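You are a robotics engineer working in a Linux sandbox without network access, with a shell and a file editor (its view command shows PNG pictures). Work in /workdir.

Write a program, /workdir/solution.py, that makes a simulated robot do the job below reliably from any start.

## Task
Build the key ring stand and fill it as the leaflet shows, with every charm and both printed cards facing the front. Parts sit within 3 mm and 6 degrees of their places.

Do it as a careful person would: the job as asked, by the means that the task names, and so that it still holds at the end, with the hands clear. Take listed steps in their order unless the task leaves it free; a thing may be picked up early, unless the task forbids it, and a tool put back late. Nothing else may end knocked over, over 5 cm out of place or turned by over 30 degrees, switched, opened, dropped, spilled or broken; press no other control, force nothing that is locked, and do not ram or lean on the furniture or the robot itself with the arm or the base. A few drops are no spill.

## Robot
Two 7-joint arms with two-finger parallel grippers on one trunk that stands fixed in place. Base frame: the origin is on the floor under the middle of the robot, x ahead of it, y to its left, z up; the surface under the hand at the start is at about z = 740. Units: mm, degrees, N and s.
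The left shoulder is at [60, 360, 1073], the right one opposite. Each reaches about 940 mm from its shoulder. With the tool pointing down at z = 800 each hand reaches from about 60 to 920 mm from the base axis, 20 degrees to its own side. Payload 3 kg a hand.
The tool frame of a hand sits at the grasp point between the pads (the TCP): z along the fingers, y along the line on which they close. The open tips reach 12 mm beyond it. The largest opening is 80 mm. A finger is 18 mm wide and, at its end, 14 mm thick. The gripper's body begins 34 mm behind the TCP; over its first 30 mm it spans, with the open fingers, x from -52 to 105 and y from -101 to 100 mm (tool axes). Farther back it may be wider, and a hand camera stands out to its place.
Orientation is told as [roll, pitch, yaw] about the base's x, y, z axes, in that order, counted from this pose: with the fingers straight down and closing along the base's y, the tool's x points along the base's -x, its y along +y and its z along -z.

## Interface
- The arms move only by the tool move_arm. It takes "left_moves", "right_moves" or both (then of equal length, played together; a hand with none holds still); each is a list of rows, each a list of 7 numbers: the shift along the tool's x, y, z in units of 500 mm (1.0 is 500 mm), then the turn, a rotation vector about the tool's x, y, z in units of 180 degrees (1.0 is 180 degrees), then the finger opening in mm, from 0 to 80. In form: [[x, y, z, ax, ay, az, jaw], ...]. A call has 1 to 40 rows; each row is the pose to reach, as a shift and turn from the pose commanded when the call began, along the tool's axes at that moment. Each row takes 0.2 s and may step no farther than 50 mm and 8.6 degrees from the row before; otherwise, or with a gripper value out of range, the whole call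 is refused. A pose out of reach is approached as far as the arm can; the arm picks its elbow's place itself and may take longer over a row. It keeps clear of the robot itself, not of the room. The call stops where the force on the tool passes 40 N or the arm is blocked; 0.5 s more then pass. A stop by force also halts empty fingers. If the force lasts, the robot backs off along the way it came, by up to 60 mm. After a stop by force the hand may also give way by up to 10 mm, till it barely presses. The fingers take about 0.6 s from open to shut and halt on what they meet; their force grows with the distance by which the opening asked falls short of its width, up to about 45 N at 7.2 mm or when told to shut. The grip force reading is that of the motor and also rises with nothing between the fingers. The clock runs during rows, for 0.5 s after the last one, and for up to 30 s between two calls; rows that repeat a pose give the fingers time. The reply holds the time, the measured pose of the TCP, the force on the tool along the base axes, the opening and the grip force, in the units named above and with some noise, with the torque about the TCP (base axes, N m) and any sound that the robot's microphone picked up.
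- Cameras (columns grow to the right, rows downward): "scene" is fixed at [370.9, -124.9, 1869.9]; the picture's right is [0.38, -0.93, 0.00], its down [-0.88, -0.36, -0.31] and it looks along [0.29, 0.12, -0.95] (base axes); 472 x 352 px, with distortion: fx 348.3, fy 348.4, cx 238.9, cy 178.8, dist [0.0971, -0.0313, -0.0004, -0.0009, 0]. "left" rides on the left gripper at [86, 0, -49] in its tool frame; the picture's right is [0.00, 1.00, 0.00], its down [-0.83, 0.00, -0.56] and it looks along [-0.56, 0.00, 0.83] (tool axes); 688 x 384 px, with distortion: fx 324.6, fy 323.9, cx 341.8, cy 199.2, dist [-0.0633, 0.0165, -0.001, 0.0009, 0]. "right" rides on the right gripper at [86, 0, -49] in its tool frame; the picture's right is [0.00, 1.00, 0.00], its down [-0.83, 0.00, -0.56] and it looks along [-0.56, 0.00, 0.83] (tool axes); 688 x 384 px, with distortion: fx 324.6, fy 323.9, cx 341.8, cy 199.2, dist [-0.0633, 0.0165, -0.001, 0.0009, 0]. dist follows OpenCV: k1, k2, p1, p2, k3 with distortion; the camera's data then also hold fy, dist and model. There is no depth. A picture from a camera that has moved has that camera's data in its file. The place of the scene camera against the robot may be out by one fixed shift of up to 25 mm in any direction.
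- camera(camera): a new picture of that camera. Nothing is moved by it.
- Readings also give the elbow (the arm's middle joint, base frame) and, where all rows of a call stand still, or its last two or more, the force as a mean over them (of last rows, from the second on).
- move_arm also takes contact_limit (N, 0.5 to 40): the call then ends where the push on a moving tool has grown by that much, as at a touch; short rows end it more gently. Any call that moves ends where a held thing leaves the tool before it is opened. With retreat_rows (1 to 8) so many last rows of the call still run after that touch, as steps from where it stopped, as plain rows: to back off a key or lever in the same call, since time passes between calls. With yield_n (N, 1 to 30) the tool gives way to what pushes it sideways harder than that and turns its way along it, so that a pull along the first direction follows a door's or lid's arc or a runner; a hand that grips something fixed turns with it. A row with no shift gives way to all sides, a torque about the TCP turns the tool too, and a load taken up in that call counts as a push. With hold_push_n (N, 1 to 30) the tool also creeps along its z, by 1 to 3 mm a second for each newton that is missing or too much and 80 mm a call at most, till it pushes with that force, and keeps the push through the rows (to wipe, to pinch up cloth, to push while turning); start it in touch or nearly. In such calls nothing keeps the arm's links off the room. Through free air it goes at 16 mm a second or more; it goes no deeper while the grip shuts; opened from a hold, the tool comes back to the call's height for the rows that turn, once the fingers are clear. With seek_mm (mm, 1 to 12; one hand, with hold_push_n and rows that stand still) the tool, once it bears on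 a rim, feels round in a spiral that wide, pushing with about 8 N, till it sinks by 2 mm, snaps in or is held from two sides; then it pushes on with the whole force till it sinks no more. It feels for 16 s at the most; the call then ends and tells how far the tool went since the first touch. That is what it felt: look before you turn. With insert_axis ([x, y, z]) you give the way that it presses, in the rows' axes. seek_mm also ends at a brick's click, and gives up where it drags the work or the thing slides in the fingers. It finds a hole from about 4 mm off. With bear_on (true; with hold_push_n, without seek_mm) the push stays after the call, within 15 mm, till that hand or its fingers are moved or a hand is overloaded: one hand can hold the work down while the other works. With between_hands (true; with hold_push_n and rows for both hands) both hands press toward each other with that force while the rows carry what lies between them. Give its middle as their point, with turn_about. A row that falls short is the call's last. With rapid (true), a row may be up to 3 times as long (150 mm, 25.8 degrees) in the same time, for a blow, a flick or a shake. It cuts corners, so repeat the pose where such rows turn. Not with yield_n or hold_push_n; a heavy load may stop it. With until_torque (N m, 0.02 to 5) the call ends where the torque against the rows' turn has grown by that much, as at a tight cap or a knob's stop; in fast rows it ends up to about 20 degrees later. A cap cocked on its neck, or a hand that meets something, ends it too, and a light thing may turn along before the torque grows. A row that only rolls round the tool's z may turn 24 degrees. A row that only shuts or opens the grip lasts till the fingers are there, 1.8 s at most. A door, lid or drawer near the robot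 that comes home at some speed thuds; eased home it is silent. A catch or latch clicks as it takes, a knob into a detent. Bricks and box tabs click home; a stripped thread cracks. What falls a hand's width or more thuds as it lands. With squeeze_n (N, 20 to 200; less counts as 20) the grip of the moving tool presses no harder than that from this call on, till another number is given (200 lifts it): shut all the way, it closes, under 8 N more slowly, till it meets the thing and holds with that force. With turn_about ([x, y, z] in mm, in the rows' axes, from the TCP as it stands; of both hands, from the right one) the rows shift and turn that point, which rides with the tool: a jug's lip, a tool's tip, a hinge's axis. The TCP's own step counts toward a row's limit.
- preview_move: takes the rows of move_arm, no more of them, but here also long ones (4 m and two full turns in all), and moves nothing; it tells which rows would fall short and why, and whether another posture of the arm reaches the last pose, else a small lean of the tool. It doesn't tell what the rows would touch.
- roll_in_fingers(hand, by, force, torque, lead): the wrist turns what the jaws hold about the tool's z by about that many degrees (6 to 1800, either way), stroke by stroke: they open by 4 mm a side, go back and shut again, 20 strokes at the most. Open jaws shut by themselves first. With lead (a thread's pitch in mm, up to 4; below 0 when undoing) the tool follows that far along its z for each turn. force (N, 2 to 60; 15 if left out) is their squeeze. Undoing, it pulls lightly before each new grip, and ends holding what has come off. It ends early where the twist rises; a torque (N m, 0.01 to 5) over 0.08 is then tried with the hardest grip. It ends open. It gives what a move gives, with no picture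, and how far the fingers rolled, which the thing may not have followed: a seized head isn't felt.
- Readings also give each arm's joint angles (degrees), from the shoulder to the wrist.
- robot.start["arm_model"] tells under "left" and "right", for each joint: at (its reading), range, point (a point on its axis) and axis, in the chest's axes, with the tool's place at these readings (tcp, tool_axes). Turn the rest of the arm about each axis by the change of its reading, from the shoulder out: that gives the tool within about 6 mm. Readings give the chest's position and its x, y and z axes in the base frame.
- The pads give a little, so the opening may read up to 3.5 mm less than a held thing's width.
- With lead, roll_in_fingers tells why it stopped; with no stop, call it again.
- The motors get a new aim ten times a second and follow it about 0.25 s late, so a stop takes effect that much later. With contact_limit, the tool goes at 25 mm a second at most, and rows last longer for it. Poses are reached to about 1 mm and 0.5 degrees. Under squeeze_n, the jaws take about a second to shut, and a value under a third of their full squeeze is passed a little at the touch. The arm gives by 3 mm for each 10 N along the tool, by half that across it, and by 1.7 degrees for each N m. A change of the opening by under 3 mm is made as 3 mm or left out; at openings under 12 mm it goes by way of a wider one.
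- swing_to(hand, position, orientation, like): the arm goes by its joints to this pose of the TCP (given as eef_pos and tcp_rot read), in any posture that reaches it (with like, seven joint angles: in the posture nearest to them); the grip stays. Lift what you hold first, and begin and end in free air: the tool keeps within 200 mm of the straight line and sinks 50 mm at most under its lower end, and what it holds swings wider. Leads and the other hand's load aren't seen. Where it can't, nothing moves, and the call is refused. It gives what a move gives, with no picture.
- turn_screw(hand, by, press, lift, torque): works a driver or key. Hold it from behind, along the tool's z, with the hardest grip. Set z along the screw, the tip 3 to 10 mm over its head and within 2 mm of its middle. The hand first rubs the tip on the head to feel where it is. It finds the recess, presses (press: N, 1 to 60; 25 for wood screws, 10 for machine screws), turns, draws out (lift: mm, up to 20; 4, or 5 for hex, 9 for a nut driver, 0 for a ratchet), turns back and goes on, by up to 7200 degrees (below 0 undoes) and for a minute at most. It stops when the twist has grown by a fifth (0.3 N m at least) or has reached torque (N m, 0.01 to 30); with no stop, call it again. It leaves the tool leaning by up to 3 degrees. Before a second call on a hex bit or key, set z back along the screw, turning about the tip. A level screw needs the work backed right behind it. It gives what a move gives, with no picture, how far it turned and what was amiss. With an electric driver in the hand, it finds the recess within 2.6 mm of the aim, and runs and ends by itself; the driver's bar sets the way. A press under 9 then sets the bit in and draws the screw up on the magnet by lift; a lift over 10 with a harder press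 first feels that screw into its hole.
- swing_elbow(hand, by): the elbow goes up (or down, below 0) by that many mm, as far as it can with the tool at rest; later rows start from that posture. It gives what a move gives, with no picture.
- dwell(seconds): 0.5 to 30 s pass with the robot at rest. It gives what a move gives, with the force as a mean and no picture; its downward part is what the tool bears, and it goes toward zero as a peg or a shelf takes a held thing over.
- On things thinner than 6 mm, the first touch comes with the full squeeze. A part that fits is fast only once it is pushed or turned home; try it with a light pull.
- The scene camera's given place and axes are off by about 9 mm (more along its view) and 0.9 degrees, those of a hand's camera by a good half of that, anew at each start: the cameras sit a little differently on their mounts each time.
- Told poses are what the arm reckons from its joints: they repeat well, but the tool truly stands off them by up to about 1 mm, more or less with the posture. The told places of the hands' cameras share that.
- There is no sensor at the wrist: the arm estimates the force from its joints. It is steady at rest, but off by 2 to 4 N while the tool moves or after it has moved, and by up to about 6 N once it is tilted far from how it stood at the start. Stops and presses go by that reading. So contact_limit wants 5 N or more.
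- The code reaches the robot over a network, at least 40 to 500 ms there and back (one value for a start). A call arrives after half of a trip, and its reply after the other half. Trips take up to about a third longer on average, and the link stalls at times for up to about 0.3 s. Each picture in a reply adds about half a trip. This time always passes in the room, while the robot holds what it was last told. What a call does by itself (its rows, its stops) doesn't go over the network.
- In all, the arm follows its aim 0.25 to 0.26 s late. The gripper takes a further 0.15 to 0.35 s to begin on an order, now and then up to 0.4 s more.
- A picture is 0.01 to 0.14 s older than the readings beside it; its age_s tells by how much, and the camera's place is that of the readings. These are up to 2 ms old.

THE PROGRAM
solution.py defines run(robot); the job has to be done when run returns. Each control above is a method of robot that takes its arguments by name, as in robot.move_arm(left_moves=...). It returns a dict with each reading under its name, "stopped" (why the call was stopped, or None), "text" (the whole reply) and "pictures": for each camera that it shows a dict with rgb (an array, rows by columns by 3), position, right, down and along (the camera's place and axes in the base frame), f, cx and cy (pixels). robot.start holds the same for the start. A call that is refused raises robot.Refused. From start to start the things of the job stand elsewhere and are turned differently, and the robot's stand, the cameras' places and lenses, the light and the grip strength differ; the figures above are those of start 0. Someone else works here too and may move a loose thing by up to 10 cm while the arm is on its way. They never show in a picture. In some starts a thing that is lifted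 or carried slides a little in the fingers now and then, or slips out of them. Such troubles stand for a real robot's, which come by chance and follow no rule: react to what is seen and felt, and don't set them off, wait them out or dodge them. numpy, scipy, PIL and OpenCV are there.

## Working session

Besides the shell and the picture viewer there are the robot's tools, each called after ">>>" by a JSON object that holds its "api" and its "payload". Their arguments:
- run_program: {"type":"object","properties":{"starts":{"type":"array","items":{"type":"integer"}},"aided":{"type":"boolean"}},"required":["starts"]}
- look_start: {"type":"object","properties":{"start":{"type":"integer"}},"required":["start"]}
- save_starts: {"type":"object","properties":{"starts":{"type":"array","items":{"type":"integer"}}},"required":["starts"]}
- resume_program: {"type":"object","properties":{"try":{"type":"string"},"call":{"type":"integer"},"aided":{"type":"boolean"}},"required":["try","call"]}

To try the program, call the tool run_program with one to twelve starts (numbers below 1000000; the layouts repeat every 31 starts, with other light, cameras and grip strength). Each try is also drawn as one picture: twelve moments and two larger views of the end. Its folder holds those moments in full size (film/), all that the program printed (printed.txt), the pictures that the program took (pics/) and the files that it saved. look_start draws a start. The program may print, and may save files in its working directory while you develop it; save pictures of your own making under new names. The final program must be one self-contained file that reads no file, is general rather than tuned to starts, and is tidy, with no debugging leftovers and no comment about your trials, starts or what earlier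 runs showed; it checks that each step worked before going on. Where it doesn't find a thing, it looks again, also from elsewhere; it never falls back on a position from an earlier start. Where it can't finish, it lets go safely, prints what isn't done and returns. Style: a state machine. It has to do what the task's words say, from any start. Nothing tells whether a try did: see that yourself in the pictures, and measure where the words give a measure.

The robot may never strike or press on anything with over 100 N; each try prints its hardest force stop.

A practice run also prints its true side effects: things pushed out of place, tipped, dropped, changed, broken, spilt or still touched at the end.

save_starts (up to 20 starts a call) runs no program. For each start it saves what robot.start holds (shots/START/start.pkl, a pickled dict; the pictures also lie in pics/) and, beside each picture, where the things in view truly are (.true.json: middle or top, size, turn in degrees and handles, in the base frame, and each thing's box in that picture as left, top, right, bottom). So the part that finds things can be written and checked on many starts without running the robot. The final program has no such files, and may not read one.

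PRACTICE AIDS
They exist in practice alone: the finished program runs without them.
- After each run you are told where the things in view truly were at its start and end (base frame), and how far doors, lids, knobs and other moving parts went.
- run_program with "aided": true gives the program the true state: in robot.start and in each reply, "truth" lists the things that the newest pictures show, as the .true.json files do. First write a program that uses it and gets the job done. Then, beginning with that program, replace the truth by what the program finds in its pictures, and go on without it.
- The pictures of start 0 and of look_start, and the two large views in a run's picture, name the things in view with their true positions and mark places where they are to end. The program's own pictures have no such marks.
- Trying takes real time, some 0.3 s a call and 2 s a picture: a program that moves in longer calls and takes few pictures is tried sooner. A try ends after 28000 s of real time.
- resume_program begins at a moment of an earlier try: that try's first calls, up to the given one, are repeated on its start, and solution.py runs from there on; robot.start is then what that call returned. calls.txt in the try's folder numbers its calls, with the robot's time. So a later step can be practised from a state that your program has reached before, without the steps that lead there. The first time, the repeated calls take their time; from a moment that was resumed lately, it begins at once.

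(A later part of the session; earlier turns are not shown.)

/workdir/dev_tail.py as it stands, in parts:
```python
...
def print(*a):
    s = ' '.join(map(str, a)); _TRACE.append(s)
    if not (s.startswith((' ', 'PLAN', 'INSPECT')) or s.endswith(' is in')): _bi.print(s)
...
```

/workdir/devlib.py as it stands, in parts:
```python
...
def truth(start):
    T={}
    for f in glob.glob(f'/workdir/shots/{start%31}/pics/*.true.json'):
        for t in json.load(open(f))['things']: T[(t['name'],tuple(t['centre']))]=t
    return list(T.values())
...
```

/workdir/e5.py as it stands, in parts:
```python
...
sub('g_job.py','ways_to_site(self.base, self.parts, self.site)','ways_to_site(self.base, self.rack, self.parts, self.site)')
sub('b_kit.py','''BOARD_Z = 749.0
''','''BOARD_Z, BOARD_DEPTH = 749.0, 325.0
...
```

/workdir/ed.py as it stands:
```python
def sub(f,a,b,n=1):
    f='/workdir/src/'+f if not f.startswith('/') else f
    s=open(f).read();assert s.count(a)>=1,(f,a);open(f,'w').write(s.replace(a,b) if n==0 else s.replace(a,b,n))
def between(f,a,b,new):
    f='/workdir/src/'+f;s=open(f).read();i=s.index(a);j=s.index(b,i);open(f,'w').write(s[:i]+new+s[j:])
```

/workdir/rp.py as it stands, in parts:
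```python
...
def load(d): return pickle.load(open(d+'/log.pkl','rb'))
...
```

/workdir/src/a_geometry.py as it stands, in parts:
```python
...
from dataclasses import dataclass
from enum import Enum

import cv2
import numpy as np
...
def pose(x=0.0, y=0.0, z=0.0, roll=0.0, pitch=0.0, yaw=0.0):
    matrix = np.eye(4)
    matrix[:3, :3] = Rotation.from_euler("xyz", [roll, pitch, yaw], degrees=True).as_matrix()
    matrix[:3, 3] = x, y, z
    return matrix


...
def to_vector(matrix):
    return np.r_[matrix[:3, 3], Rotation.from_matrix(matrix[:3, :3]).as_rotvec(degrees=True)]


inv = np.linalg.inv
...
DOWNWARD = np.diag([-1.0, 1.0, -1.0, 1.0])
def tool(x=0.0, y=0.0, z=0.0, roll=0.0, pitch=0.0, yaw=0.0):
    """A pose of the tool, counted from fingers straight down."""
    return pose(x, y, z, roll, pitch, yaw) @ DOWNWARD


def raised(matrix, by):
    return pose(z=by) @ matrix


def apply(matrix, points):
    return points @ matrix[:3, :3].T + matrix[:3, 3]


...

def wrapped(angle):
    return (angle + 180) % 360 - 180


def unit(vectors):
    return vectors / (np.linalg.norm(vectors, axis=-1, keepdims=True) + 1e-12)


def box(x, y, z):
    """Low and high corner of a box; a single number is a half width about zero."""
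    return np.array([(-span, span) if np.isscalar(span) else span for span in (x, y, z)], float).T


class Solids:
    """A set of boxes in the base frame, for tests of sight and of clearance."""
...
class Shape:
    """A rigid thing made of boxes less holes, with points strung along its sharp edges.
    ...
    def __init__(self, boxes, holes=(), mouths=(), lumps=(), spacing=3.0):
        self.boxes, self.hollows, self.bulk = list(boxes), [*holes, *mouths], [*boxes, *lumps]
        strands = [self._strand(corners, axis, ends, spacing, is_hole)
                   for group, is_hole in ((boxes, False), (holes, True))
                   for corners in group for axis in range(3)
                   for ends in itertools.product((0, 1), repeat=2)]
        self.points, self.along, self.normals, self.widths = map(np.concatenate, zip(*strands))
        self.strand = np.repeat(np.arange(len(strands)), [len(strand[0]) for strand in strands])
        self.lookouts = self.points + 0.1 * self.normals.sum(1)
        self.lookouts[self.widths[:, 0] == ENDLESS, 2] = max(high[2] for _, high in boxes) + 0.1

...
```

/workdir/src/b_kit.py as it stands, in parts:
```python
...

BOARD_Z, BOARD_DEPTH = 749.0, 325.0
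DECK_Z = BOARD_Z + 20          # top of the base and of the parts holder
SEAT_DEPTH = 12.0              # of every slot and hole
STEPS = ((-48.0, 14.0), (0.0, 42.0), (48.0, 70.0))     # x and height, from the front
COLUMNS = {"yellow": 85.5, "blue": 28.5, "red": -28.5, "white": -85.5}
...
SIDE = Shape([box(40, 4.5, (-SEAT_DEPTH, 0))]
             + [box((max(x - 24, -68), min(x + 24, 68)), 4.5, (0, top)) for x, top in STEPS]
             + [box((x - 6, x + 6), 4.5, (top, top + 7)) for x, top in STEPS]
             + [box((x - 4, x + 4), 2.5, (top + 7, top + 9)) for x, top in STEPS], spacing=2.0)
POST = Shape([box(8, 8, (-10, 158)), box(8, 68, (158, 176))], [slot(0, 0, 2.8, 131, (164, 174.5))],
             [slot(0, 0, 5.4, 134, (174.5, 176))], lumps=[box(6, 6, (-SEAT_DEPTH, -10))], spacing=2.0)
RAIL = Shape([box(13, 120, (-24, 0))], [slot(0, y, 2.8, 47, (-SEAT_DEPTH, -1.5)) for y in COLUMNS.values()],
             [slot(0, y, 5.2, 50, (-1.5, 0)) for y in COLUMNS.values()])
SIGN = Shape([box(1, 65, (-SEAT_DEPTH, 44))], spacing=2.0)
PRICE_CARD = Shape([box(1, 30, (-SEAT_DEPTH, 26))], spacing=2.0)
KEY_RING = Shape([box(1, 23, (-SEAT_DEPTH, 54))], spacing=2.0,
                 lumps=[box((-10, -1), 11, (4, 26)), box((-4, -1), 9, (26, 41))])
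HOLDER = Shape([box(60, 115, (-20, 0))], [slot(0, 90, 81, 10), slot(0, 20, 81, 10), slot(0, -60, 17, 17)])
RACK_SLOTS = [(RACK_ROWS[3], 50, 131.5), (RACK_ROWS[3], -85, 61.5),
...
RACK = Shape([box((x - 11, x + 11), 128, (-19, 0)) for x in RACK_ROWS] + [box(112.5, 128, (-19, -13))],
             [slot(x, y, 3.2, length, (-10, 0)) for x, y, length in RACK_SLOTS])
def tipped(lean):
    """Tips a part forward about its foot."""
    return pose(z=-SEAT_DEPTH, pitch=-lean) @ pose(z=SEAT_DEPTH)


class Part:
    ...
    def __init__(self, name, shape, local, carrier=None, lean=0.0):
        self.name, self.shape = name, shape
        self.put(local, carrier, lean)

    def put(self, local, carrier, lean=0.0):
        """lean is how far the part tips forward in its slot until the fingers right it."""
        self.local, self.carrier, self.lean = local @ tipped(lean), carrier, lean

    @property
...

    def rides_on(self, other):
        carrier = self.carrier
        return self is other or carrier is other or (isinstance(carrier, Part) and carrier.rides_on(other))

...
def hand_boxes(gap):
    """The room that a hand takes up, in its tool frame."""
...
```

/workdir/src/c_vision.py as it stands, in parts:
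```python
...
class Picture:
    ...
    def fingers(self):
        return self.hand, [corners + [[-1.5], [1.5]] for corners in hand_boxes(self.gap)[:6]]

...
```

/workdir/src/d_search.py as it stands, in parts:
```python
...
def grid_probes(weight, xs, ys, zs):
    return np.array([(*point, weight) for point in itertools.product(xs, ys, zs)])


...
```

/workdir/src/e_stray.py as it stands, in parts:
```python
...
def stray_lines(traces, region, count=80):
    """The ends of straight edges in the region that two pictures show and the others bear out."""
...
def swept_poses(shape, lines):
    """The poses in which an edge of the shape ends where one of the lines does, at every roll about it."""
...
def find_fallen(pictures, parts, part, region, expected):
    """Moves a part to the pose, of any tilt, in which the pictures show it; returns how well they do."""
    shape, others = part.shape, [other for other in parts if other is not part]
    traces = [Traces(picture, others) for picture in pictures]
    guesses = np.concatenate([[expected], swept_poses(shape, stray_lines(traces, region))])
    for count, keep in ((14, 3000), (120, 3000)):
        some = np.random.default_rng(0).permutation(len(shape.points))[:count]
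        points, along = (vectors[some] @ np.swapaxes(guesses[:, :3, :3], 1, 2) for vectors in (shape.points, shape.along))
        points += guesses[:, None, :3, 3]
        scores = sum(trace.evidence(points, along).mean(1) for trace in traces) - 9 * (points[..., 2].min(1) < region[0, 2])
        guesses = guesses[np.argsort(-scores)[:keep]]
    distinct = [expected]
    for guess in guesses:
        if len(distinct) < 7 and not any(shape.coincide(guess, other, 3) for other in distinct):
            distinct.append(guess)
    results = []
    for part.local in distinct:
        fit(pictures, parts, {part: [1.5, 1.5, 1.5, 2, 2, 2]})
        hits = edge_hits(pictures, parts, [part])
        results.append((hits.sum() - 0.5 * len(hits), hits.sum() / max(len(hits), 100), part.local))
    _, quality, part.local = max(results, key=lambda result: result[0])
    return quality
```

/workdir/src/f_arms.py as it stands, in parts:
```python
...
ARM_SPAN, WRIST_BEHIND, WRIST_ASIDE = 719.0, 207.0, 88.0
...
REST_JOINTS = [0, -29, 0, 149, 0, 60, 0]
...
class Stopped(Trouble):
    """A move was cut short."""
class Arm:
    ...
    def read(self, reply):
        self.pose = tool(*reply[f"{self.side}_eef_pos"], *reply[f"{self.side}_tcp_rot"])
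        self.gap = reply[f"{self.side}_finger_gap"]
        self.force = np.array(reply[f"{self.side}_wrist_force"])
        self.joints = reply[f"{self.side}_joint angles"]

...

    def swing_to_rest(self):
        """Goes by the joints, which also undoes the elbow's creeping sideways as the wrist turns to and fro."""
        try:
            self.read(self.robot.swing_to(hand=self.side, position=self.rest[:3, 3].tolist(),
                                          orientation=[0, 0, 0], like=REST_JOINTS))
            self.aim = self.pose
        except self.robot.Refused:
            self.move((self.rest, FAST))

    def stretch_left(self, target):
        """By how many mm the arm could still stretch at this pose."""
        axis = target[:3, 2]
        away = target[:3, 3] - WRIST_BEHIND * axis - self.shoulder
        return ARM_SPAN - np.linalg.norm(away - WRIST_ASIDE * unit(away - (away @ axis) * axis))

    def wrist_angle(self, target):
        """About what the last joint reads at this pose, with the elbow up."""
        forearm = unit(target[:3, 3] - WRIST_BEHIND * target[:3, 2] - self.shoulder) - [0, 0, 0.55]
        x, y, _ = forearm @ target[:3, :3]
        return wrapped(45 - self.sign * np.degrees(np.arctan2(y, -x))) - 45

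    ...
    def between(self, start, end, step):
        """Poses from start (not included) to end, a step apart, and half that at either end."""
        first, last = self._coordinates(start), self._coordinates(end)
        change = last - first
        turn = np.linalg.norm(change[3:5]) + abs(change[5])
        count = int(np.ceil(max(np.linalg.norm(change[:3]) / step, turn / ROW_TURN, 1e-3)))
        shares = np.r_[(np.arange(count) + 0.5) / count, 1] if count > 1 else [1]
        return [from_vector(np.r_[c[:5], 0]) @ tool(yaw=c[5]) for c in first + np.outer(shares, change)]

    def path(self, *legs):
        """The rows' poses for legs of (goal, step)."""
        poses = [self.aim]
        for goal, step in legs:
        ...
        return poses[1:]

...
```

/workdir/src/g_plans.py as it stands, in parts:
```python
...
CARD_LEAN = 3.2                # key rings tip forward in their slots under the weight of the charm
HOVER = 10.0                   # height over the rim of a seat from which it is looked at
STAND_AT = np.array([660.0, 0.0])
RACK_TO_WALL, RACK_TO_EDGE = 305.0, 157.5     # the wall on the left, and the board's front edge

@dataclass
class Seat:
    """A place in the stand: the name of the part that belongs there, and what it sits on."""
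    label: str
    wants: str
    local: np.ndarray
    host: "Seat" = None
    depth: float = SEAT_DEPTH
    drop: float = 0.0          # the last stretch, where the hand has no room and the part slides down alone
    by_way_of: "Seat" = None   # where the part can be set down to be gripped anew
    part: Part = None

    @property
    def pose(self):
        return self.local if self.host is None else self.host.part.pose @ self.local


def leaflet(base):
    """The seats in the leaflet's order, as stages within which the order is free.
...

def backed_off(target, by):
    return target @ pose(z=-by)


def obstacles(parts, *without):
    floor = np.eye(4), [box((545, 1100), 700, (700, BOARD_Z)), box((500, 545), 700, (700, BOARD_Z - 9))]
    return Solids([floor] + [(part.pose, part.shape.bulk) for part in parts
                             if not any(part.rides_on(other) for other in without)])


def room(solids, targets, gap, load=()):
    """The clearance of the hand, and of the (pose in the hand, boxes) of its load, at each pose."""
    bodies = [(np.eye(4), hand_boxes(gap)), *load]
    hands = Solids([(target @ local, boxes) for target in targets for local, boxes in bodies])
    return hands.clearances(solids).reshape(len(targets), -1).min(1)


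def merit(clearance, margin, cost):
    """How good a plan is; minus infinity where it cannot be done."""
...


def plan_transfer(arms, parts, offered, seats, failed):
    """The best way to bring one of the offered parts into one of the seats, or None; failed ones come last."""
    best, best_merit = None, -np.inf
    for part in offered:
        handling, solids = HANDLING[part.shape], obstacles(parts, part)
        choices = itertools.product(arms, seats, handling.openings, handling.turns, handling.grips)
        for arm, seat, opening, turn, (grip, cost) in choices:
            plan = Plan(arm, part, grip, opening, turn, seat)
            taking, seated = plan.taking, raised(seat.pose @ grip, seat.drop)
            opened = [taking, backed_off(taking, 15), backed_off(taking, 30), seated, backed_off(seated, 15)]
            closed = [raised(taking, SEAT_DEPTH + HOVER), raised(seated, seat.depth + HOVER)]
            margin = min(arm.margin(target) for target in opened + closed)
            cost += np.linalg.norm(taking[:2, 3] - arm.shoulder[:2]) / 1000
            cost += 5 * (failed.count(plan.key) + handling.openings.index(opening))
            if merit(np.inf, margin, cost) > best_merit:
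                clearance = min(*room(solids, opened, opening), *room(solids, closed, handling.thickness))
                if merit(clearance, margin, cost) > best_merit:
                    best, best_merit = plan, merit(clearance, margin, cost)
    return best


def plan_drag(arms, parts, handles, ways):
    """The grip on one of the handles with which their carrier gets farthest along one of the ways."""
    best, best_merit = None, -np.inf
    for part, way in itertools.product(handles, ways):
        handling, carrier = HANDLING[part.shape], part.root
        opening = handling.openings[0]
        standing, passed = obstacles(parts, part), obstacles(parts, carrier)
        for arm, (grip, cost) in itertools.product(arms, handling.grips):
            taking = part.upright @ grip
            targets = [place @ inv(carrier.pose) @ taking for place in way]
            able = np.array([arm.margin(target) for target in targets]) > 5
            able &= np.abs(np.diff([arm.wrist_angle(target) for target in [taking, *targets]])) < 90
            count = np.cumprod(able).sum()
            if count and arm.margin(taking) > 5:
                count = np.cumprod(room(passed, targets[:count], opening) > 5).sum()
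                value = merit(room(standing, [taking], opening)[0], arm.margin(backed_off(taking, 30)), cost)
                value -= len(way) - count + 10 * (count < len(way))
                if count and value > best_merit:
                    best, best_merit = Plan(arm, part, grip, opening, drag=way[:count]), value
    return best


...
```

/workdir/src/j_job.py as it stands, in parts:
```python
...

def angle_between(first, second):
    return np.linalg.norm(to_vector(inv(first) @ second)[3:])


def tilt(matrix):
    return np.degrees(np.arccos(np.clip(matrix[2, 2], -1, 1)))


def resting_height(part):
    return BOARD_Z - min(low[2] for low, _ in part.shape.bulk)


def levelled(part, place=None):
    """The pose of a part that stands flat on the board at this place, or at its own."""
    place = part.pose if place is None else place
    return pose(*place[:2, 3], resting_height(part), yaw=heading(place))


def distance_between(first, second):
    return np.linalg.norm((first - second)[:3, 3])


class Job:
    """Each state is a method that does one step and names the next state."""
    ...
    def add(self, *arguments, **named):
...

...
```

```bash
cd /workdir; python -c "
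from devlib import *
seen=set()
for st in range(0,6):
  for t in truth(st):
    k=t['name']
    if k not in seen: seen.add(k);print({a:b for a,b in t.items() if a not in('box','handles')})
" | cut -c1-220; ls runs/023_start74; grep -n "fit post" runs/023_start7[46]/trace.txt runs/023_start7[46]/printed.txt runs/023_start80/printed.txt 2>/dev/null | head -30
```

```text
{'name': 'key ring stand base', 'centre': [711.0, -22.0, 759.0], 'size': [250.0, 204.0, 20.0], 'yaw': 81.0, 'tilt': 0, 'foot_top_z': [749.0, 769.0]}
{'name': 'stepped side', 'centre': [795.0, -230.0, 802.0], 'size': [9.0, 136.0, 91.0], 'yaw': -90.0, 'tilt': 0, 'foot_top_z': [757.0, 848.0]}
{'name': 'slotted rail', 'centre': [533.0, -331.0, 757.0], 'size': [240.0, 26.0, 24.0], 'yaw': 90.0, 'tilt': 27, 'foot_top_z': [740.0, 773.0]}
{'name': 'carded pig key ring', 'centre': [659.0, 238.0, 791.0], 'size': [46.0, 11.0, 66.0], 'yaw': -90.0, 'tilt': 3, 'foot_top_z': [757.0, 824.0]}
{'name': 'carded bear key ring', 'centre': [584.0, 174.0, 791.0], 'size': [46.0, 11.0, 66.0], 'yaw': -90.0, 'tilt': 3, 'foot_top_z': [757.0, 824.0]}
{'name': 'carded cat key ring', 'centre': [584.0, 366.0, 791.0], 'size': [46.0, 11.0, 66.0], 'yaw': -90.0, 'tilt': 3, 'foot_top_z': [757.0, 824.0]}
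{'name': 'carded frog key ring', 'centre': [659.0, 302.0, 791.0], 'size': [46.0, 11.0, 66.0], 'yaw': -90.0, 'tilt': 3, 'foot_top_z': [757.0, 824.0]}
calls.txt
film
film.png
log.pkl
pics
printed.txt
solution.py
trace.txt
runs/023_start74/trace.txt:120:      fit post [-0.01 -0.01  0.11 -0.02 -0.   -0.03]
runs/023_start74/trace.txt:122:      fit post [-0.01 -0.21  0.32 -0.1  -0.   -0.03]
runs/023_start74/trace.txt:148:      fit post [-0.08  0.44 -0.56  0.04  0.03  0.  ]
runs/023_start74/trace.txt:150:      fit post [-0.07  0.52 -1.37 -0.06  0.02  0.03]
runs/023_start74/trace.txt:324:      fit post [ 0.46  0.02 -0.16 -0.04 -0.21 -0.1 ]
runs/023_start74/trace.txt:326:      fit post [-0.84 -0.38 -1.41  1.11 -5.72 -0.19]
runs/023_start74/trace.txt:1135:      fit post [-0.06  0.06 -0.32  0.02 -0.1  -0.01]
runs/023_start74/trace.txt:1137:      fit post [ 0.09 -0.07 -2.31 -0.02  0.68  0.06]
runs/023_start76/trace.txt:151:      fit post [-0.11  0.02  0.07 -0.01  0.04 -0.01]
runs/023_start76/trace.txt:153:      fit post [-0.18  0.07  0.21 -0.01  0.06 -0.01]
runs/023_start76/trace.txt:179:      fit post [ 0.63  0.15 -0.21  0.05 -0.22  0.07]
runs/023_start76/trace.txt:181:      fit post [ 0.91  0.12 -0.53 -0.01 -0.31  0.08]
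runs/023_start76/trace.txt:355:      fit post [-0.05  0.05 -0.01 -0.04 -0.04 -0.12]
runs/023_start76/trace.txt:357:      fit post [-1.39  0.23  3.38 -0.22 -3.33 -0.53]
runs/023_start76/trace.txt:1110:      fit post [-0.04  0.06 -0.17  0.   -0.07 -0.  ]
runs/023_start76/trace.txt:1112:      fit post [ 0.21  0.1  -2.3   0.03  1.01 -0.03]
```

```bash
cd /workdir; sed -n 112,170p runs/023_start74/trace.txt | cut -c1-170; python -c "
import json,glob
for f in glob.glob('shots/*/pics/*.true.json'):
    for t in json.load(open(f))['things']:
        if 'post' in t['name'] or 'sign' in t['name'] or 'price' in t['name']: print(f,t)
" | cut -c1-260 | head -8
```

```text
  [choose]
PLAN @66 right post -> post [  0. -25. 168.   0.  90.]
  [take]
    #67 98s move r n18 [ 769.1 -431.3  965.7] e [-0.7 -1.4 -1.8  0.4  0.1 -0.2] F [-0.5  2.7  1.1] gap 29.6 0.1 
    #68 99s dwel r n0 [ 769.2 -430.9  965.8] e [-0.6 -1.  -1.7  0.3 -0.  -0.2] F [0.  2.3 0.5] gap 29.6 0.0 
    #69 cam right
      fit parts holder [ 0.38 -0.37  0.23 -0.12  0.01  0.07]
      support parts holder 0.93
      fit post [-0.01 -0.01  0.11 -0.02 -0.   -0.03]
      support post 0.96
      fit post [-0.01 -0.21  0.32 -0.1  -0.   -0.03]
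      support post 0.96
    #70 102s move r n5 [ 770.8 -429.4  937.2] e [ 0.7  0.8 -0.3 -0.2  0.2  0.3] F [0.5 0.9 2.1] gap 29.6 0.1 
    #71 103s move r n1 [ 770.8 -429.4  937.4] e [ 0.7  0.8 -0.1 -0.2  0.1  0.3] F [0.6 0.9 2.3] gap 15.7 33.3 
    #72 104s move r n4 [ 770.3 -429.6  959.2] e [ 0.2  0.6 -0.3 -0.2  0.2  0.3] F [-0.6  1.3 -1.2] gap 15.7 33.2 
  [set_in]
    #73 109s move r n19 [743.4 -81.6 958.3] e [-0.3  0.2 -0.8 -0.3 -0.2  0.1] F [0.5 0.8 0.2] gap 15.7 33.0 
    #74 110s dwel r n0 [743.3 -81.5 958.7] e [-0.4  0.3 -0.4 -0.3 -0.2  0.1] F [0.5 0.7 0.2] gap 15.7 33.1 
    #75 cam right
      fit base [ 0.33 -0.55  0.04  0.07 -0.08  0.07]
      support base 0.93
      fit grasp [-0.13  0.35 -0.24  0.07 -0.04  0.16]
      support post 0.93
      fit grasp [-0.11  0.35 -0.26  0.07 -0.05  0.16]
      support post 0.93
    #76 111s move r n1 [743.6 -82.6 951.6] e [-0.6  0.1  0.3  0.3  0.2 -0.2] F [1.2 1.2 1.6] gap 15.7 32.5 
    #77 113s move r n5 [744.5 -82.8 943.3] e [ 0.  -0.1 -0.   0.2  0.2 -0.2] F [0.6 1.2 1.7] gap 15.7 33.2 
    #78 115s move r n5 [744.5 -82.8 935.2] e [ 0.  -0.1  0.9  0.3  0.2 -0.2] F [0.3 0.9 2. ] gap 15.7 32.7 
    #79 115s move r n1 [744.5 -82.8 935.2] e [ 0.  -0.1  0.3  0.3  0.2 -0.2] F [0.4 0.9 2. ] gap 15.7 32.8 
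    #80 117s move r n1 [744.3 -82.3 935. ] e [-0.2  0.4  0.1  0.3  0.2  0.3] F [0.7 1.  0.6] gap 29.8 0.2 
    #81 118s move r n3 [744.1 -82.4 964.8] e [-0.4  0.3 -0.1  0.3  0.2  0.3] F [0.4 1.4 0.7] gap 29.8 0.0 
  [check]
    #82 119s dwel r n0 [744.1 -82.3 964.5] e [-0.4  0.4 -0.4  0.3  0.2  0.3] F [0.4 1.4 0.7] gap 29.8 0.0 
    #83 cam right
      fit base [-0.16  0.51 -0.02  0.13 -0.13 -0.06]
      support base 0.94
      fit post [-0.08  0.44 -0.56  0.04  0.03  0.  ]
      support post 0.95
      fit post [-0.07  0.52 -1.37 -0.06  0.02  0.03]
      support post 0.95
post is in
  [choose]
PLAN @83 right side -> right side [-2.  0. 40.  0.  0.]
  [take]
    #84 124s move r n19 [ 793.  -350.9  840.6] e [-0.4 -0.4  1.4 -0.1 -0.2 -0.3] F [-0.5  1.2  2.6] gap 23.8 0.1 
    #85 125s dwel r n0 [ 792.9 -350.9  840.7] e [-0.5 -0.4  1.5 -0.1 -0.2 -0.3] F [-0.2  1.3  2.5] gap 23.8 0.0 
    #86 cam right
      fit parts holder [ 0.1   0.41  0.24 -0.11  0.04 -0.07]
      support parts holder 0.98
      fit side [-0.01  0.01  0.33  0.   -0.12  0.02]
      support side 0.91
      fit side [ 0.06  0.02  0.49  0.01 -0.36  0.03]
      support side 0.91
    #87 127s move r n5 [ 793.3 -350.5  809.3] e [-0.1 -0.4 -0.2  0.   0.4  0.2] F [0.7 2.1 1.8] gap 23.8 0.0 
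    #88 128s move r n1 [ 793.2 -350.5  809.2] e [-0.2 -0.4 -0.3  0.   0.4  0.2] F [0.7 2.1 1.7] gap 8.6 32.8 
    #89 130s move r n4 [ 793.1 -350.3  831. ] e [-0.3 -0.2 -0.5  0.   0.4  0.2] F [ 0.8  1.3 -2. ] gap 8.6 32.8 
  [set_in]
    #90 134s move r n15 [ 658.7 -142.   830. ] e [-0.3 -0.1 -0.5 -0.2  0.1 -0.2] F [-1.   1.7  1.1] gap 8.6 33.1 
    #91 135s dwel r n0 [ 658.7 -142.   830.1] e [-0.3 -0.1 -0.4 -0.2  0.1 -0.1] F [-0.9  2.1  0.8] gap 8.6 33.2 
```

```bash
cd /workdir; rm -rf src_bak3; cp -r src src_bak3; cat > e9.py <<'EOF'
from ed import *
# geometry helpers move up
sub('j_job.py','''def angle_between(first, second):
    return np.linalg.norm(to_vector(inv(first) @ second)[3:])


def tilt(matrix):
    return np.degrees(np.arccos(np.clip(matrix[2, 2], -1, 1)))


''','')
sub('j_job.py','''def distance_between(first, second):
    return np.linalg.norm((first - second)[:3, 3])


''','')
sub('a_geometry.py','''def wrapped(angle):''','''def tilt(matrix):
    return np.degrees(np.arccos(np.clip(matrix[2, 2], -1, 1)))


def angle_between(first, second):
    return np.linalg.norm(to_vector(inv(first) @ second)[3:])


def distance_between(first, second):
    return np.linalg.norm((first - second)[:3, 3])


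def wrapped(angle):''')
sub('a_geometry.py','''def box(x, y, z):''','''def frame_of(origin, y, z):
    """The pose at the origin with this y, and with its z as near to the given one as that allows."""
    x = unit(np.cross(y, z))
    matrix = pose(*origin)
    matrix[:3, :3] = np.column_stack([x, unit(y), np.cross(x, unit(y))])
    return matrix


def box(x, y, z):''')
sub('a_geometry.py','''        self.strand = np.repeat(''','''        self.middle = (self.points.min(0) + self.points.max(0)) / 2
        self.strand = np.repeat(''')
sub('b_kit.py','''HOLDER = Shape(''','''CARDS = (SIGN, PRICE_CARD, KEY_RING)
HOLDER = Shape(''')
sub('b_kit.py','''        self.name, self.shape = name, shape
''','''        self.name, self.shape = name, shape
        self.origin = None     # the seat or place that it was last taken from
''')
sub('b_kit.py','''    def put(self, local, carrier, lean=0.0):
        """lean is how far the part tips forward in its slot until the fingers right it."""
        self.local, self.carrier, self.lean = local @ tipped(lean), carrier, lean
''','''    def put(self, local, carrier, lean=0.0, fallen=False):
        """lean is how far the part tips forward in its slot until the fingers right it."""
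        self.local, self.carrier, self.lean, self.fallen = local @ tipped(lean), carrier, lean, fallen
''')
sub('b_kit.py','''    def rides_on(self''','''    @property
    def middle(self):
        return apply(self.pose, self.shape.middle)

    def rides_on(self''')
sub('e_stray.py','np.concatenate([[expected], swept_poses(shape, stray_lines(traces, region))])','np.concatenate([expected, swept_poses(shape, stray_lines(traces, region))])')
sub('e_stray.py','''    distinct = [expected]
''','''    distinct = list(expected)
''')
sub('e_stray.py','len(distinct) < 7 and','len(distinct) < len(expected) + 6 and')
between('f_arms.py','    def swing_to_rest','    def stretch_left','''    def swing(self, target):
        """Goes by the joints, into the posture nearest to that of rest; tells whether there is such a way."""
        angles = Rotation.from_matrix((target @ DOWNWARD)[:3, :3]).as_euler("xyz", degrees=True)
        try:
            reply = self.robot.swing_to(hand=self.side, position=target[:3, 3].tolist(),
                                        orientation=angles.tolist(), like=REST_JOINTS)
        except self.robot.Refused:
            return False
        self.read(reply)
        self.aim = self.pose
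        if reply["stopped"]:
            raise Stopped(reply["stopped"])
        return True

''')
sub('f_arms.py','''        change = last - first
''','''        change = last - first
        if abs(wrapped(change[5])) < 40:
            change[5] = wrapped(change[5])
''')
EOF
python e9.py; grep -n "order = " -B14 -A8 src/g_plans.py | head -5
```

```text
25-
26-def leaflet(base):
27-    """The seats in the leaflet's order, as stages within which the order is free.
28-
29-    The hand needs the room over the rows behind the one that it fills, and the sign leaves the inner
```

```bash
cd /workdir; cat > e10.py <<'EOF'
from ed import *
sub('g_plans.py','HOVER = 10.0 ','HOVER = 10.0 ')
sub('g_plans.py','''    part: Part = None

''','''    after: tuple = ()          # the seats that are to be filled first
    part: Part = None

''')
sub('g_plans.py','''@dataclass
class Seat:''','''@dataclass(eq=False)
class Seat:''')
between('g_plans.py','def leaflet','@dataclass\nclass Handling','''def leaflet(base):
    """The seats in the leaflet's order.

    The hand needs the room over the rows behind the one that it fills, and the sign leaves the inner
    back slots open from the side only; the outer slots of the middle row serve to change the grip.
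    """
    def chained(first, seats):
        for earlier, later in itertools.pairwise([first, *((seat,) for seat in seats)]):
            later[0].after = earlier
        return seats

    floor = Seat("base", "base", None, part=base)
    uprights = (*(Seat(f"{name} side", "side", pose(0, y), floor) for name, y in (("right", -85), ("left", 85))),
                Seat("post", "post", pose(82, 0, -2), floor, depth=SEAT_DEPTH + 2))
    rails = [Seat(f"rail {row + 1}", "rail", pose(x, 0, top + 24), floor, depth=9) for row, (x, top) in enumerate(STEPS)]
    sign, price = Seat("sign", "sign", pose(z=176), uprights[2]), Seat("price card", "price card", pose(-88), floor, drop=5)
    rings = []
    for inner, outer in (("blue", "yellow"), ("red", "white")):
        half = [Seat(f"{colour} key ring in row {row + 1}", colour, pose(0, COLUMNS[colour]), rails[row])
                for row, colour in ((0, outer), (0, inner), (1, inner), (2, inner), (2, outer), (1, outer))]
        for seat in half[2:5]:
            seat.by_way_of = half[5]
        rings += chained((price,), half)
    return [*uprights, *chained(uprights, [*rails, sign, price]), *sorted(rings, key=lambda seat: seat.host is not rails[0])]


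''')
between('g_plans.py','@dataclass\nclass Handling','def backed_off','''@dataclass(eq=False)
class Grip:
    """A pose of the tool in a part's frame, the width of what it closes on, and how awkward it is."""
    pose: np.ndarray
    width: float
    cost: float


@dataclass
class Handling:
    """How a kind of part is held: as it is set in, and by which boxes, across which axes, when it has fallen."""
    shape: Shape
    thickness: float
    openings: tuple            # the usual one first
    poses: list                # of the tool, each with its cost
    holds: list
    turns: tuple = (0,)        # turns about z that leave it the same
    circles: tuple = (1.0, 1.7, 2.5)     # radii in which it is led round on a rim that it has met

    @cached_property
    def grips(self):
        return [Grip(place, self.thickness, cost) for place, cost in self.poses]

    @cached_property
    def free_grips(self):
        """All the grips on its holds that keep the hand clear of the rest of it."""
        itself, grips = Solids([(np.eye(4), self.shape.bulk)]), []
        for corners, axis in self.holds:
            width, found = np.ptp(corners[:, axis]), list(grips_round(corners, axis))
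            clear = np.min([room(itself, [backed_off(place, by) for place, _ in found], width + 3) for by in (0, 20)], 0)
            grips += [Grip(place, width, 4 * (1 - share) + np.linalg.norm(place[:3, 3] - self.shape.middle) / 60)
                      for (place, share), clearance in zip(found, clear) if clearance > 1.4]
        return grips


def grips_round(corners, axis):
    """Poses of the tool that close across one axis of a box, each with the share of the pads that lies on it."""
    half, closing = np.ptp(corners, axis=0) / 2, np.eye(3)[axis]
    pads = grid_probes(0, np.linspace(-8, 8, 7), [0], np.linspace(-6.5, 11.5, 10))[:, :3]
    for angle in range(0, 360, 15):
        frame = frame_of(corners.mean(0), closing, np.roll(closing, 1)) @ pose(pitch=angle)
        x, z = frame[:3, 0], frame[:3, 2]
        span = np.abs(x) @ half
        for aside, bite in itertools.product(np.linspace(-span, span, 2 * int(span / 10) + 3)[1:-1], BITES):
            entry = np.max(-(half + np.sign(z) * aside * x) / (np.abs(z) + 1e-9))
            place = frame @ pose(aside, 0, entry + bite - 12)
            share = (np.abs(apply(place, pads) - corners.mean(0)) < half).all(1).mean()
            if share > 0.25:
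                yield from ((place @ pose(yaw=turn), share) for turn in (0, 180))


def edge_grips(offsets, z):
    """Grips from above across a part's x, at these distances from its middle, the camera either way."""
    return [(tool(0, way * offset, z, yaw=yaw), cost + (0.3 if way * yaw > 0 else 0))
            for offset, cost in offsets for way in ((1, -1) if offset else (1,)) for yaw in (-90, 90)]


def leaning_grips(*variants):
    """Grips across a part's x with the wrist toward either end of it and the camera on top."""
    return [(tool(0, way * offset, z, pitch=lean, yaw=way * 90), cost)
            for offset, z, lean, cost in variants for way in (1, -1)]


HANDLING = {handling.shape: handling for handling in (
    Handling(SIDE, 9, (24,), [(tool(-2, 0, 40, pitch=-lean) @ pose(yaw=turn), abs(lean) / 10 + turn / 180)
                              for lean in (0, 10, 20, 30, -10) for turn in (0, 180)],
             [*((corners, 1) for corners in SIDE.boxes[:4]), (box((24, 68), 4.5, (44, 70)), 0),
              (box((-26, -8), 4.5, (-SEAT_DEPTH, 42)), 2), (box((-74, -56), 4.5, (0, 14)), 2)]),
    Handling(POST, 16, (30,), [(tool(0, -25, 168, pitch=lean, yaw=90), abs(lean) / 10) for lean in (0, -10, -20, -30, 10)],
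             [(POST.boxes[0], 0), (POST.boxes[0], 1), (POST.boxes[1], 0), (POST.boxes[1], 2)],
             turns=(0, 180), circles=(3.0, 4.5, 6.0)),
    Handling(RAIL, 26, (38, 31), [(grip, cost + extra) for z, extra in ((-6, 0), (1, 2)) for grip, cost
                                  in edge_grips([(0, 0), (30, 0.5), (55, 1), (80, 1.5), (104, 2), (112, 4)], z)],
             [(RAIL.boxes[0], 0), (RAIL.boxes[0], 2)], turns=(0, 180)),
    Handling(SIGN, 2, (14,), edge_grips([(0, 0), (20, 0.5), (40, 1)], 42)
             + leaning_grips((20, 40, 15, 1.5), (10, 40, 32, 2.5)), [(SIGN.boxes[0], 0)]),
    Handling(PRICE_CARD, 2, (14,), edge_grips([(0, 0), (15, 1)], 30)
             + leaning_grips((15, 28, 15, 1.5), (18, 26, 30, 2.5)), [(PRICE_CARD.boxes[0], 0)]),
    Handling(KEY_RING, 2, (14,), edge_grips([(0, 0), (11, 0.5)], 52.5) + leaning_grips((27, 39, 70, 2)),
             [(KEY_RING.boxes[0], 0), (KEY_RING.bulk[1], 1)]))}


@dataclass
class Plan:
    """One errand: an arm takes a part by a grip, then sets it in a seat or drags its carrier along."""
    arm: Arm
    part: Part
    grip: Grip
    opening: float
    turn: float = 0.0
    seat: Seat = None
    drag: list = None
    attempts: int = 0

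    @property
    def handling(self):
        return HANDLING[self.part.shape]

    @property
    def hold(self):
        """The pose of the tool in the part's frame as it is before the turn."""
        return pose(yaw=self.turn) @ self.grip.pose

    @property
    def taking(self):
        return self.part.upright @ self.hold

    @property
    def key(self):
        return self.arm, self.part, self.grip, self.turn

    def stations(self):
        """The poses that the hand has to reach with open and with shut fingers."""
        opened, shut = [], []
        if not self.part.held:
            opened += [backed_off(self.taking, by) for by in (0, 15, 30)]
            shut += [raised(self.taking, SEAT_DEPTH + HOVER)]
        if self.seat:
            seated = raised(self.seat.pose @ self.grip.pose, self.seat.drop)
            opened += [seated, backed_off(seated, 15)]
            shut += [raised(seated, self.seat.depth + HOVER)]
        return opened, shut


''')
between('g_plans.py','def obstacles','def room','''def obstacles(parts, *without):
    edge = next((part.pose[0, 3] for part in parts if part.shape is RACK), 700) - RACK_TO_EDGE
    floor = [box((500, 1100), 700, (700, TABLE_Z)), box((edge - 5, edge + BOARD_DEPTH + 40), 700, (700, BOARD_Z))]
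    return Solids([(np.eye(4), floor)] + [(part.pose, part.shape.bulk) for part in parts
                                          if not any(part.rides_on(other) for other in without)])


''')
between('g_plans.py','def plan_transfer','def plan_drag','''def best_plan(parts, options, failed):
    """The best of the (plan, cost) options that can be done, or None; those that have failed come last."""
    best, best_merit, solids = None, -np.inf, cache(lambda part: obstacles(parts, part))
    for plan, cost in options:
        opened, shut = plan.stations()
        margin = min(plan.arm.margin(target) for target in opened + shut)
        cost += np.linalg.norm(opened[0][:2, 3] - plan.arm.shoulder[:2]) / 1000 + 5 * failed.count(plan.key)
        if merit(np.inf, margin, cost) > best_merit:
            clearance = min(*room(solids(plan.part), opened, plan.opening), *room(solids(plan.part), shut, plan.grip.width))
            if merit(clearance, margin, cost) > best_merit:
                best, best_merit = plan, merit(clearance, margin, cost)
    return best


def transfers(arms, offered, seats):
    """The options for bringing one of the offered parts into one of the seats by a usual grip."""
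    for part in offered:
        handling = HANDLING[part.shape]
        for arm, seat, (rank, opening), turn, grip in itertools.product(
                arms, seats, enumerate(handling.openings), handling.turns, handling.grips):
            yield Plan(arm, part, grip, opening, turn, seat), grip.cost + 5 * rank


def pick_ups(arms, parts, part):
    """The options for taking a fallen part by any grip at all."""
    solids = obstacles(parts, part)
    for grip in HANDLING[part.shape].free_grips:
        taking = part.pose @ grip.pose
        if taking[2, 2] < -0.2 and room(solids, [taking], grip.width + 5)[0] > 1.5:
            for arm, (spare, cost) in itertools.product(arms, ((12, 0), (6, 1))):
                yield Plan(arm, part, grip, grip.width + spare), grip.cost + cost + tilt(taking @ DOWNWARD) / 45


def settings(plan, seats):
    """The options for setting a held part in by the grip that it is held with, if that is like a usual one."""
    held = inv(plan.part.pose) @ plan.arm.pose
    for seat, turn in itertools.product(seats, plan.handling.turns):
        grip = Grip(pose(yaw=-turn) @ held, plan.grip.width, 0)
        unlike = min(angle_between(grip.pose, usual.pose) for usual in plan.handling.grips)
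        if unlike < 32:
            yield Plan(plan.arm, plan.part, grip, plan.handling.openings[0], turn, seat), unlike / 10


def leaves_room(hold, opening, other):
    """The clearance between a hand that comes or goes at this pose and the other plan's hand."""
    others = Solids([(other.hold, hand_boxes(gap)) for gap in (other.grip.width, other.opening)])
    return room(others, [backed_off(hold, by) for by in (0, 25, 50)], opening).min()


def plan_hand_over(giving, arms, parts, seats, failed):
    """The other hand's grip on a held part: one to set it in with, or else one that leaves room for that."""
    def apart(plan):
        return min(leaves_room(plan.hold, plan.opening, giving), leaves_room(giving.hold, giving.opening, plan))

    part, taker = giving.part, next(arm for arm in arms if arm is not giving.arm)
    options = [(plan, cost + 40 / apart(plan)) for plan, cost in transfers([taker], [part], seats) if apart(plan) > 8]
    direct = best_plan(parts, options, failed)
    final = direct or best_plan(parts, transfers(arms, [part], seats), failed)
    if direct or not final:
        return direct
    best, best_merit = None, -np.inf
    for grip in giving.handling.free_grips:
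        plan = Plan(taker, part, grip, grip.width + 12)
        cost = grip.cost + 5 * failed.count(plan.key)
        if 6 - cost > best_merit:
            value = merit(min(apart(plan), leaves_room(plan.hold, plan.opening, final)) / 5, 3, cost + 0.75)
            best, best_merit = (plan, value) if value > best_merit else (best, best_merit)
    return best


def meetings(giving, taking):
    """Poses of a part in which both hands can hold it, each from its own side; the easiest first."""
    left, right = sorted((giving, taking), key=lambda plan: -plan.arm.sign)
    wrists, middle = [backed_off(plan.hold, WRIST_BEHIND)[:3, 3] for plan in (left, right)], (left.hold + right.hold)[:3, 3] / 2
    between = frame_of(middle, wrists[0] - wrists[1], (wrists[0] + wrists[1]) / 2 - middle + [1e-3, 2e-3, 3e-3])
    found = []
    for pitch, yaw in itertools.product(range(-180, 180, 20), (0, -20, 20)):
        place = MEETING @ pose(yaw=yaw) @ pose(pitch=pitch) @ inv(between)
        hands = [(plan.arm, place @ backed_off(plan.hold, by)) for plan in (left, right) for by in (0, STAND_OFF)]
        if all(arm.margin(hand) > 10 and hand[0, 2] > -0.3 and hand[2, 2] < 0.3 for arm, hand in hands):
            found.append((sum(abs(arm.wrist_angle(hand) + 45) / 100 + hand[2, 2] - hand[0, 2] for arm, hand in hands), place))
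    return [place for _, place in sorted(found, key=lambda entry: entry[0])]


''')
sub('g_plans.py','''for arm, (grip, cost) in itertools.product(arms, handling.grips):
            taking = part.upright @ grip
''','''for arm, grip in itertools.product(arms, handling.grips):
            taking = part.upright @ grip.pose
''')
sub('g_plans.py','arm.margin(backed_off(taking, 30)), cost)','arm.margin(backed_off(taking, 30)), grip.cost)')
sub('g_plans.py','''STAND_AT = ''','''BITES = (7.0, 11.0)            # how far the finger tips may reach onto a fallen part
MEETING = pose(620, 0, 1110)   # where one hand takes a part from the other
STAND_OFF = 90.0               # how far from there each hand waits
STAND_AT = ''')
sub('b_kit.py','BOARD_Z, BOARD_DEPTH = 749.0, 325.0','TABLE_Z, BOARD_Z, BOARD_DEPTH = 740.0, 749.0, 325.0')
sub('a_geometry.py','from enum import Enum\n','from enum import Enum\nfrom functools import cache, cached_property\n')
sub('b_kit.py','''    def rides_on(self''','''    @property
    def held(self):
        return self.carrier is not None and self.carrier.shape is None

    def rides_on(self''')
EOF
python e10.py; python - <<'EOF'
import sys;sys.path.insert(0,'/workdir')
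from devlib import *
for s,h in HANDLING.items():
    t=time.time();g=h.free_grips
    from collections import Counter
    print(len(g),Counter(round(x.width) for x in g),'%.1fs'%(time.time()-t))
for s in leaflet(None): print(s.label,[a.label for a in s.after],s.by_way_of and s.by_way_of.label)
EOF
```

```text
1388 Counter({9: 1208, 44: 110, 14: 38, 54: 32}) 0.5s
2160 Counter({16: 1644, 18: 516}) 0.4s
2124 Counter({24: 1076, 26: 1048}) 0.3s
952 Counter({2: 952}) 0.1s
552 Counter({2: 552}) 0.0s
462 Counter({2: 456, 22: 6}) 0.1s
right side [] None
left side [] None
post [] None
rail 1 ['right side', 'left side', 'post'] None
rail 2 ['rail 1'] None
rail 3 ['rail 2'] None
sign ['rail 3'] None
price card ['sign'] None
yellow key ring in row 1 ['price card'] None
blue key ring in row 1 ['yellow key ring in row 1'] None
white key ring in row 1 ['price card'] None
red key ring in row 1 ['white key ring in row 1'] None
blue key ring in row 2 ['blue key ring in row 1'] yellow key ring in row 2
blue key ring in row 3 ['blue key ring in row 2'] yellow key ring in row 2
yellow key ring in row 3 ['blue key ring in row 3'] yellow key ring in row 2
yellow key ring in row 2 ['yellow key ring in row 3'] None
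red key ring in row 2 ['red key ring in row 1'] white key ring in row 2
red key ring in row 3 ['red key ring in row 2'] white key ring in row 2
white key ring in row 3 ['red key ring in row 3'] white key ring in row 2
white key ring in row 2 ['white key ring in row 3'] None
```

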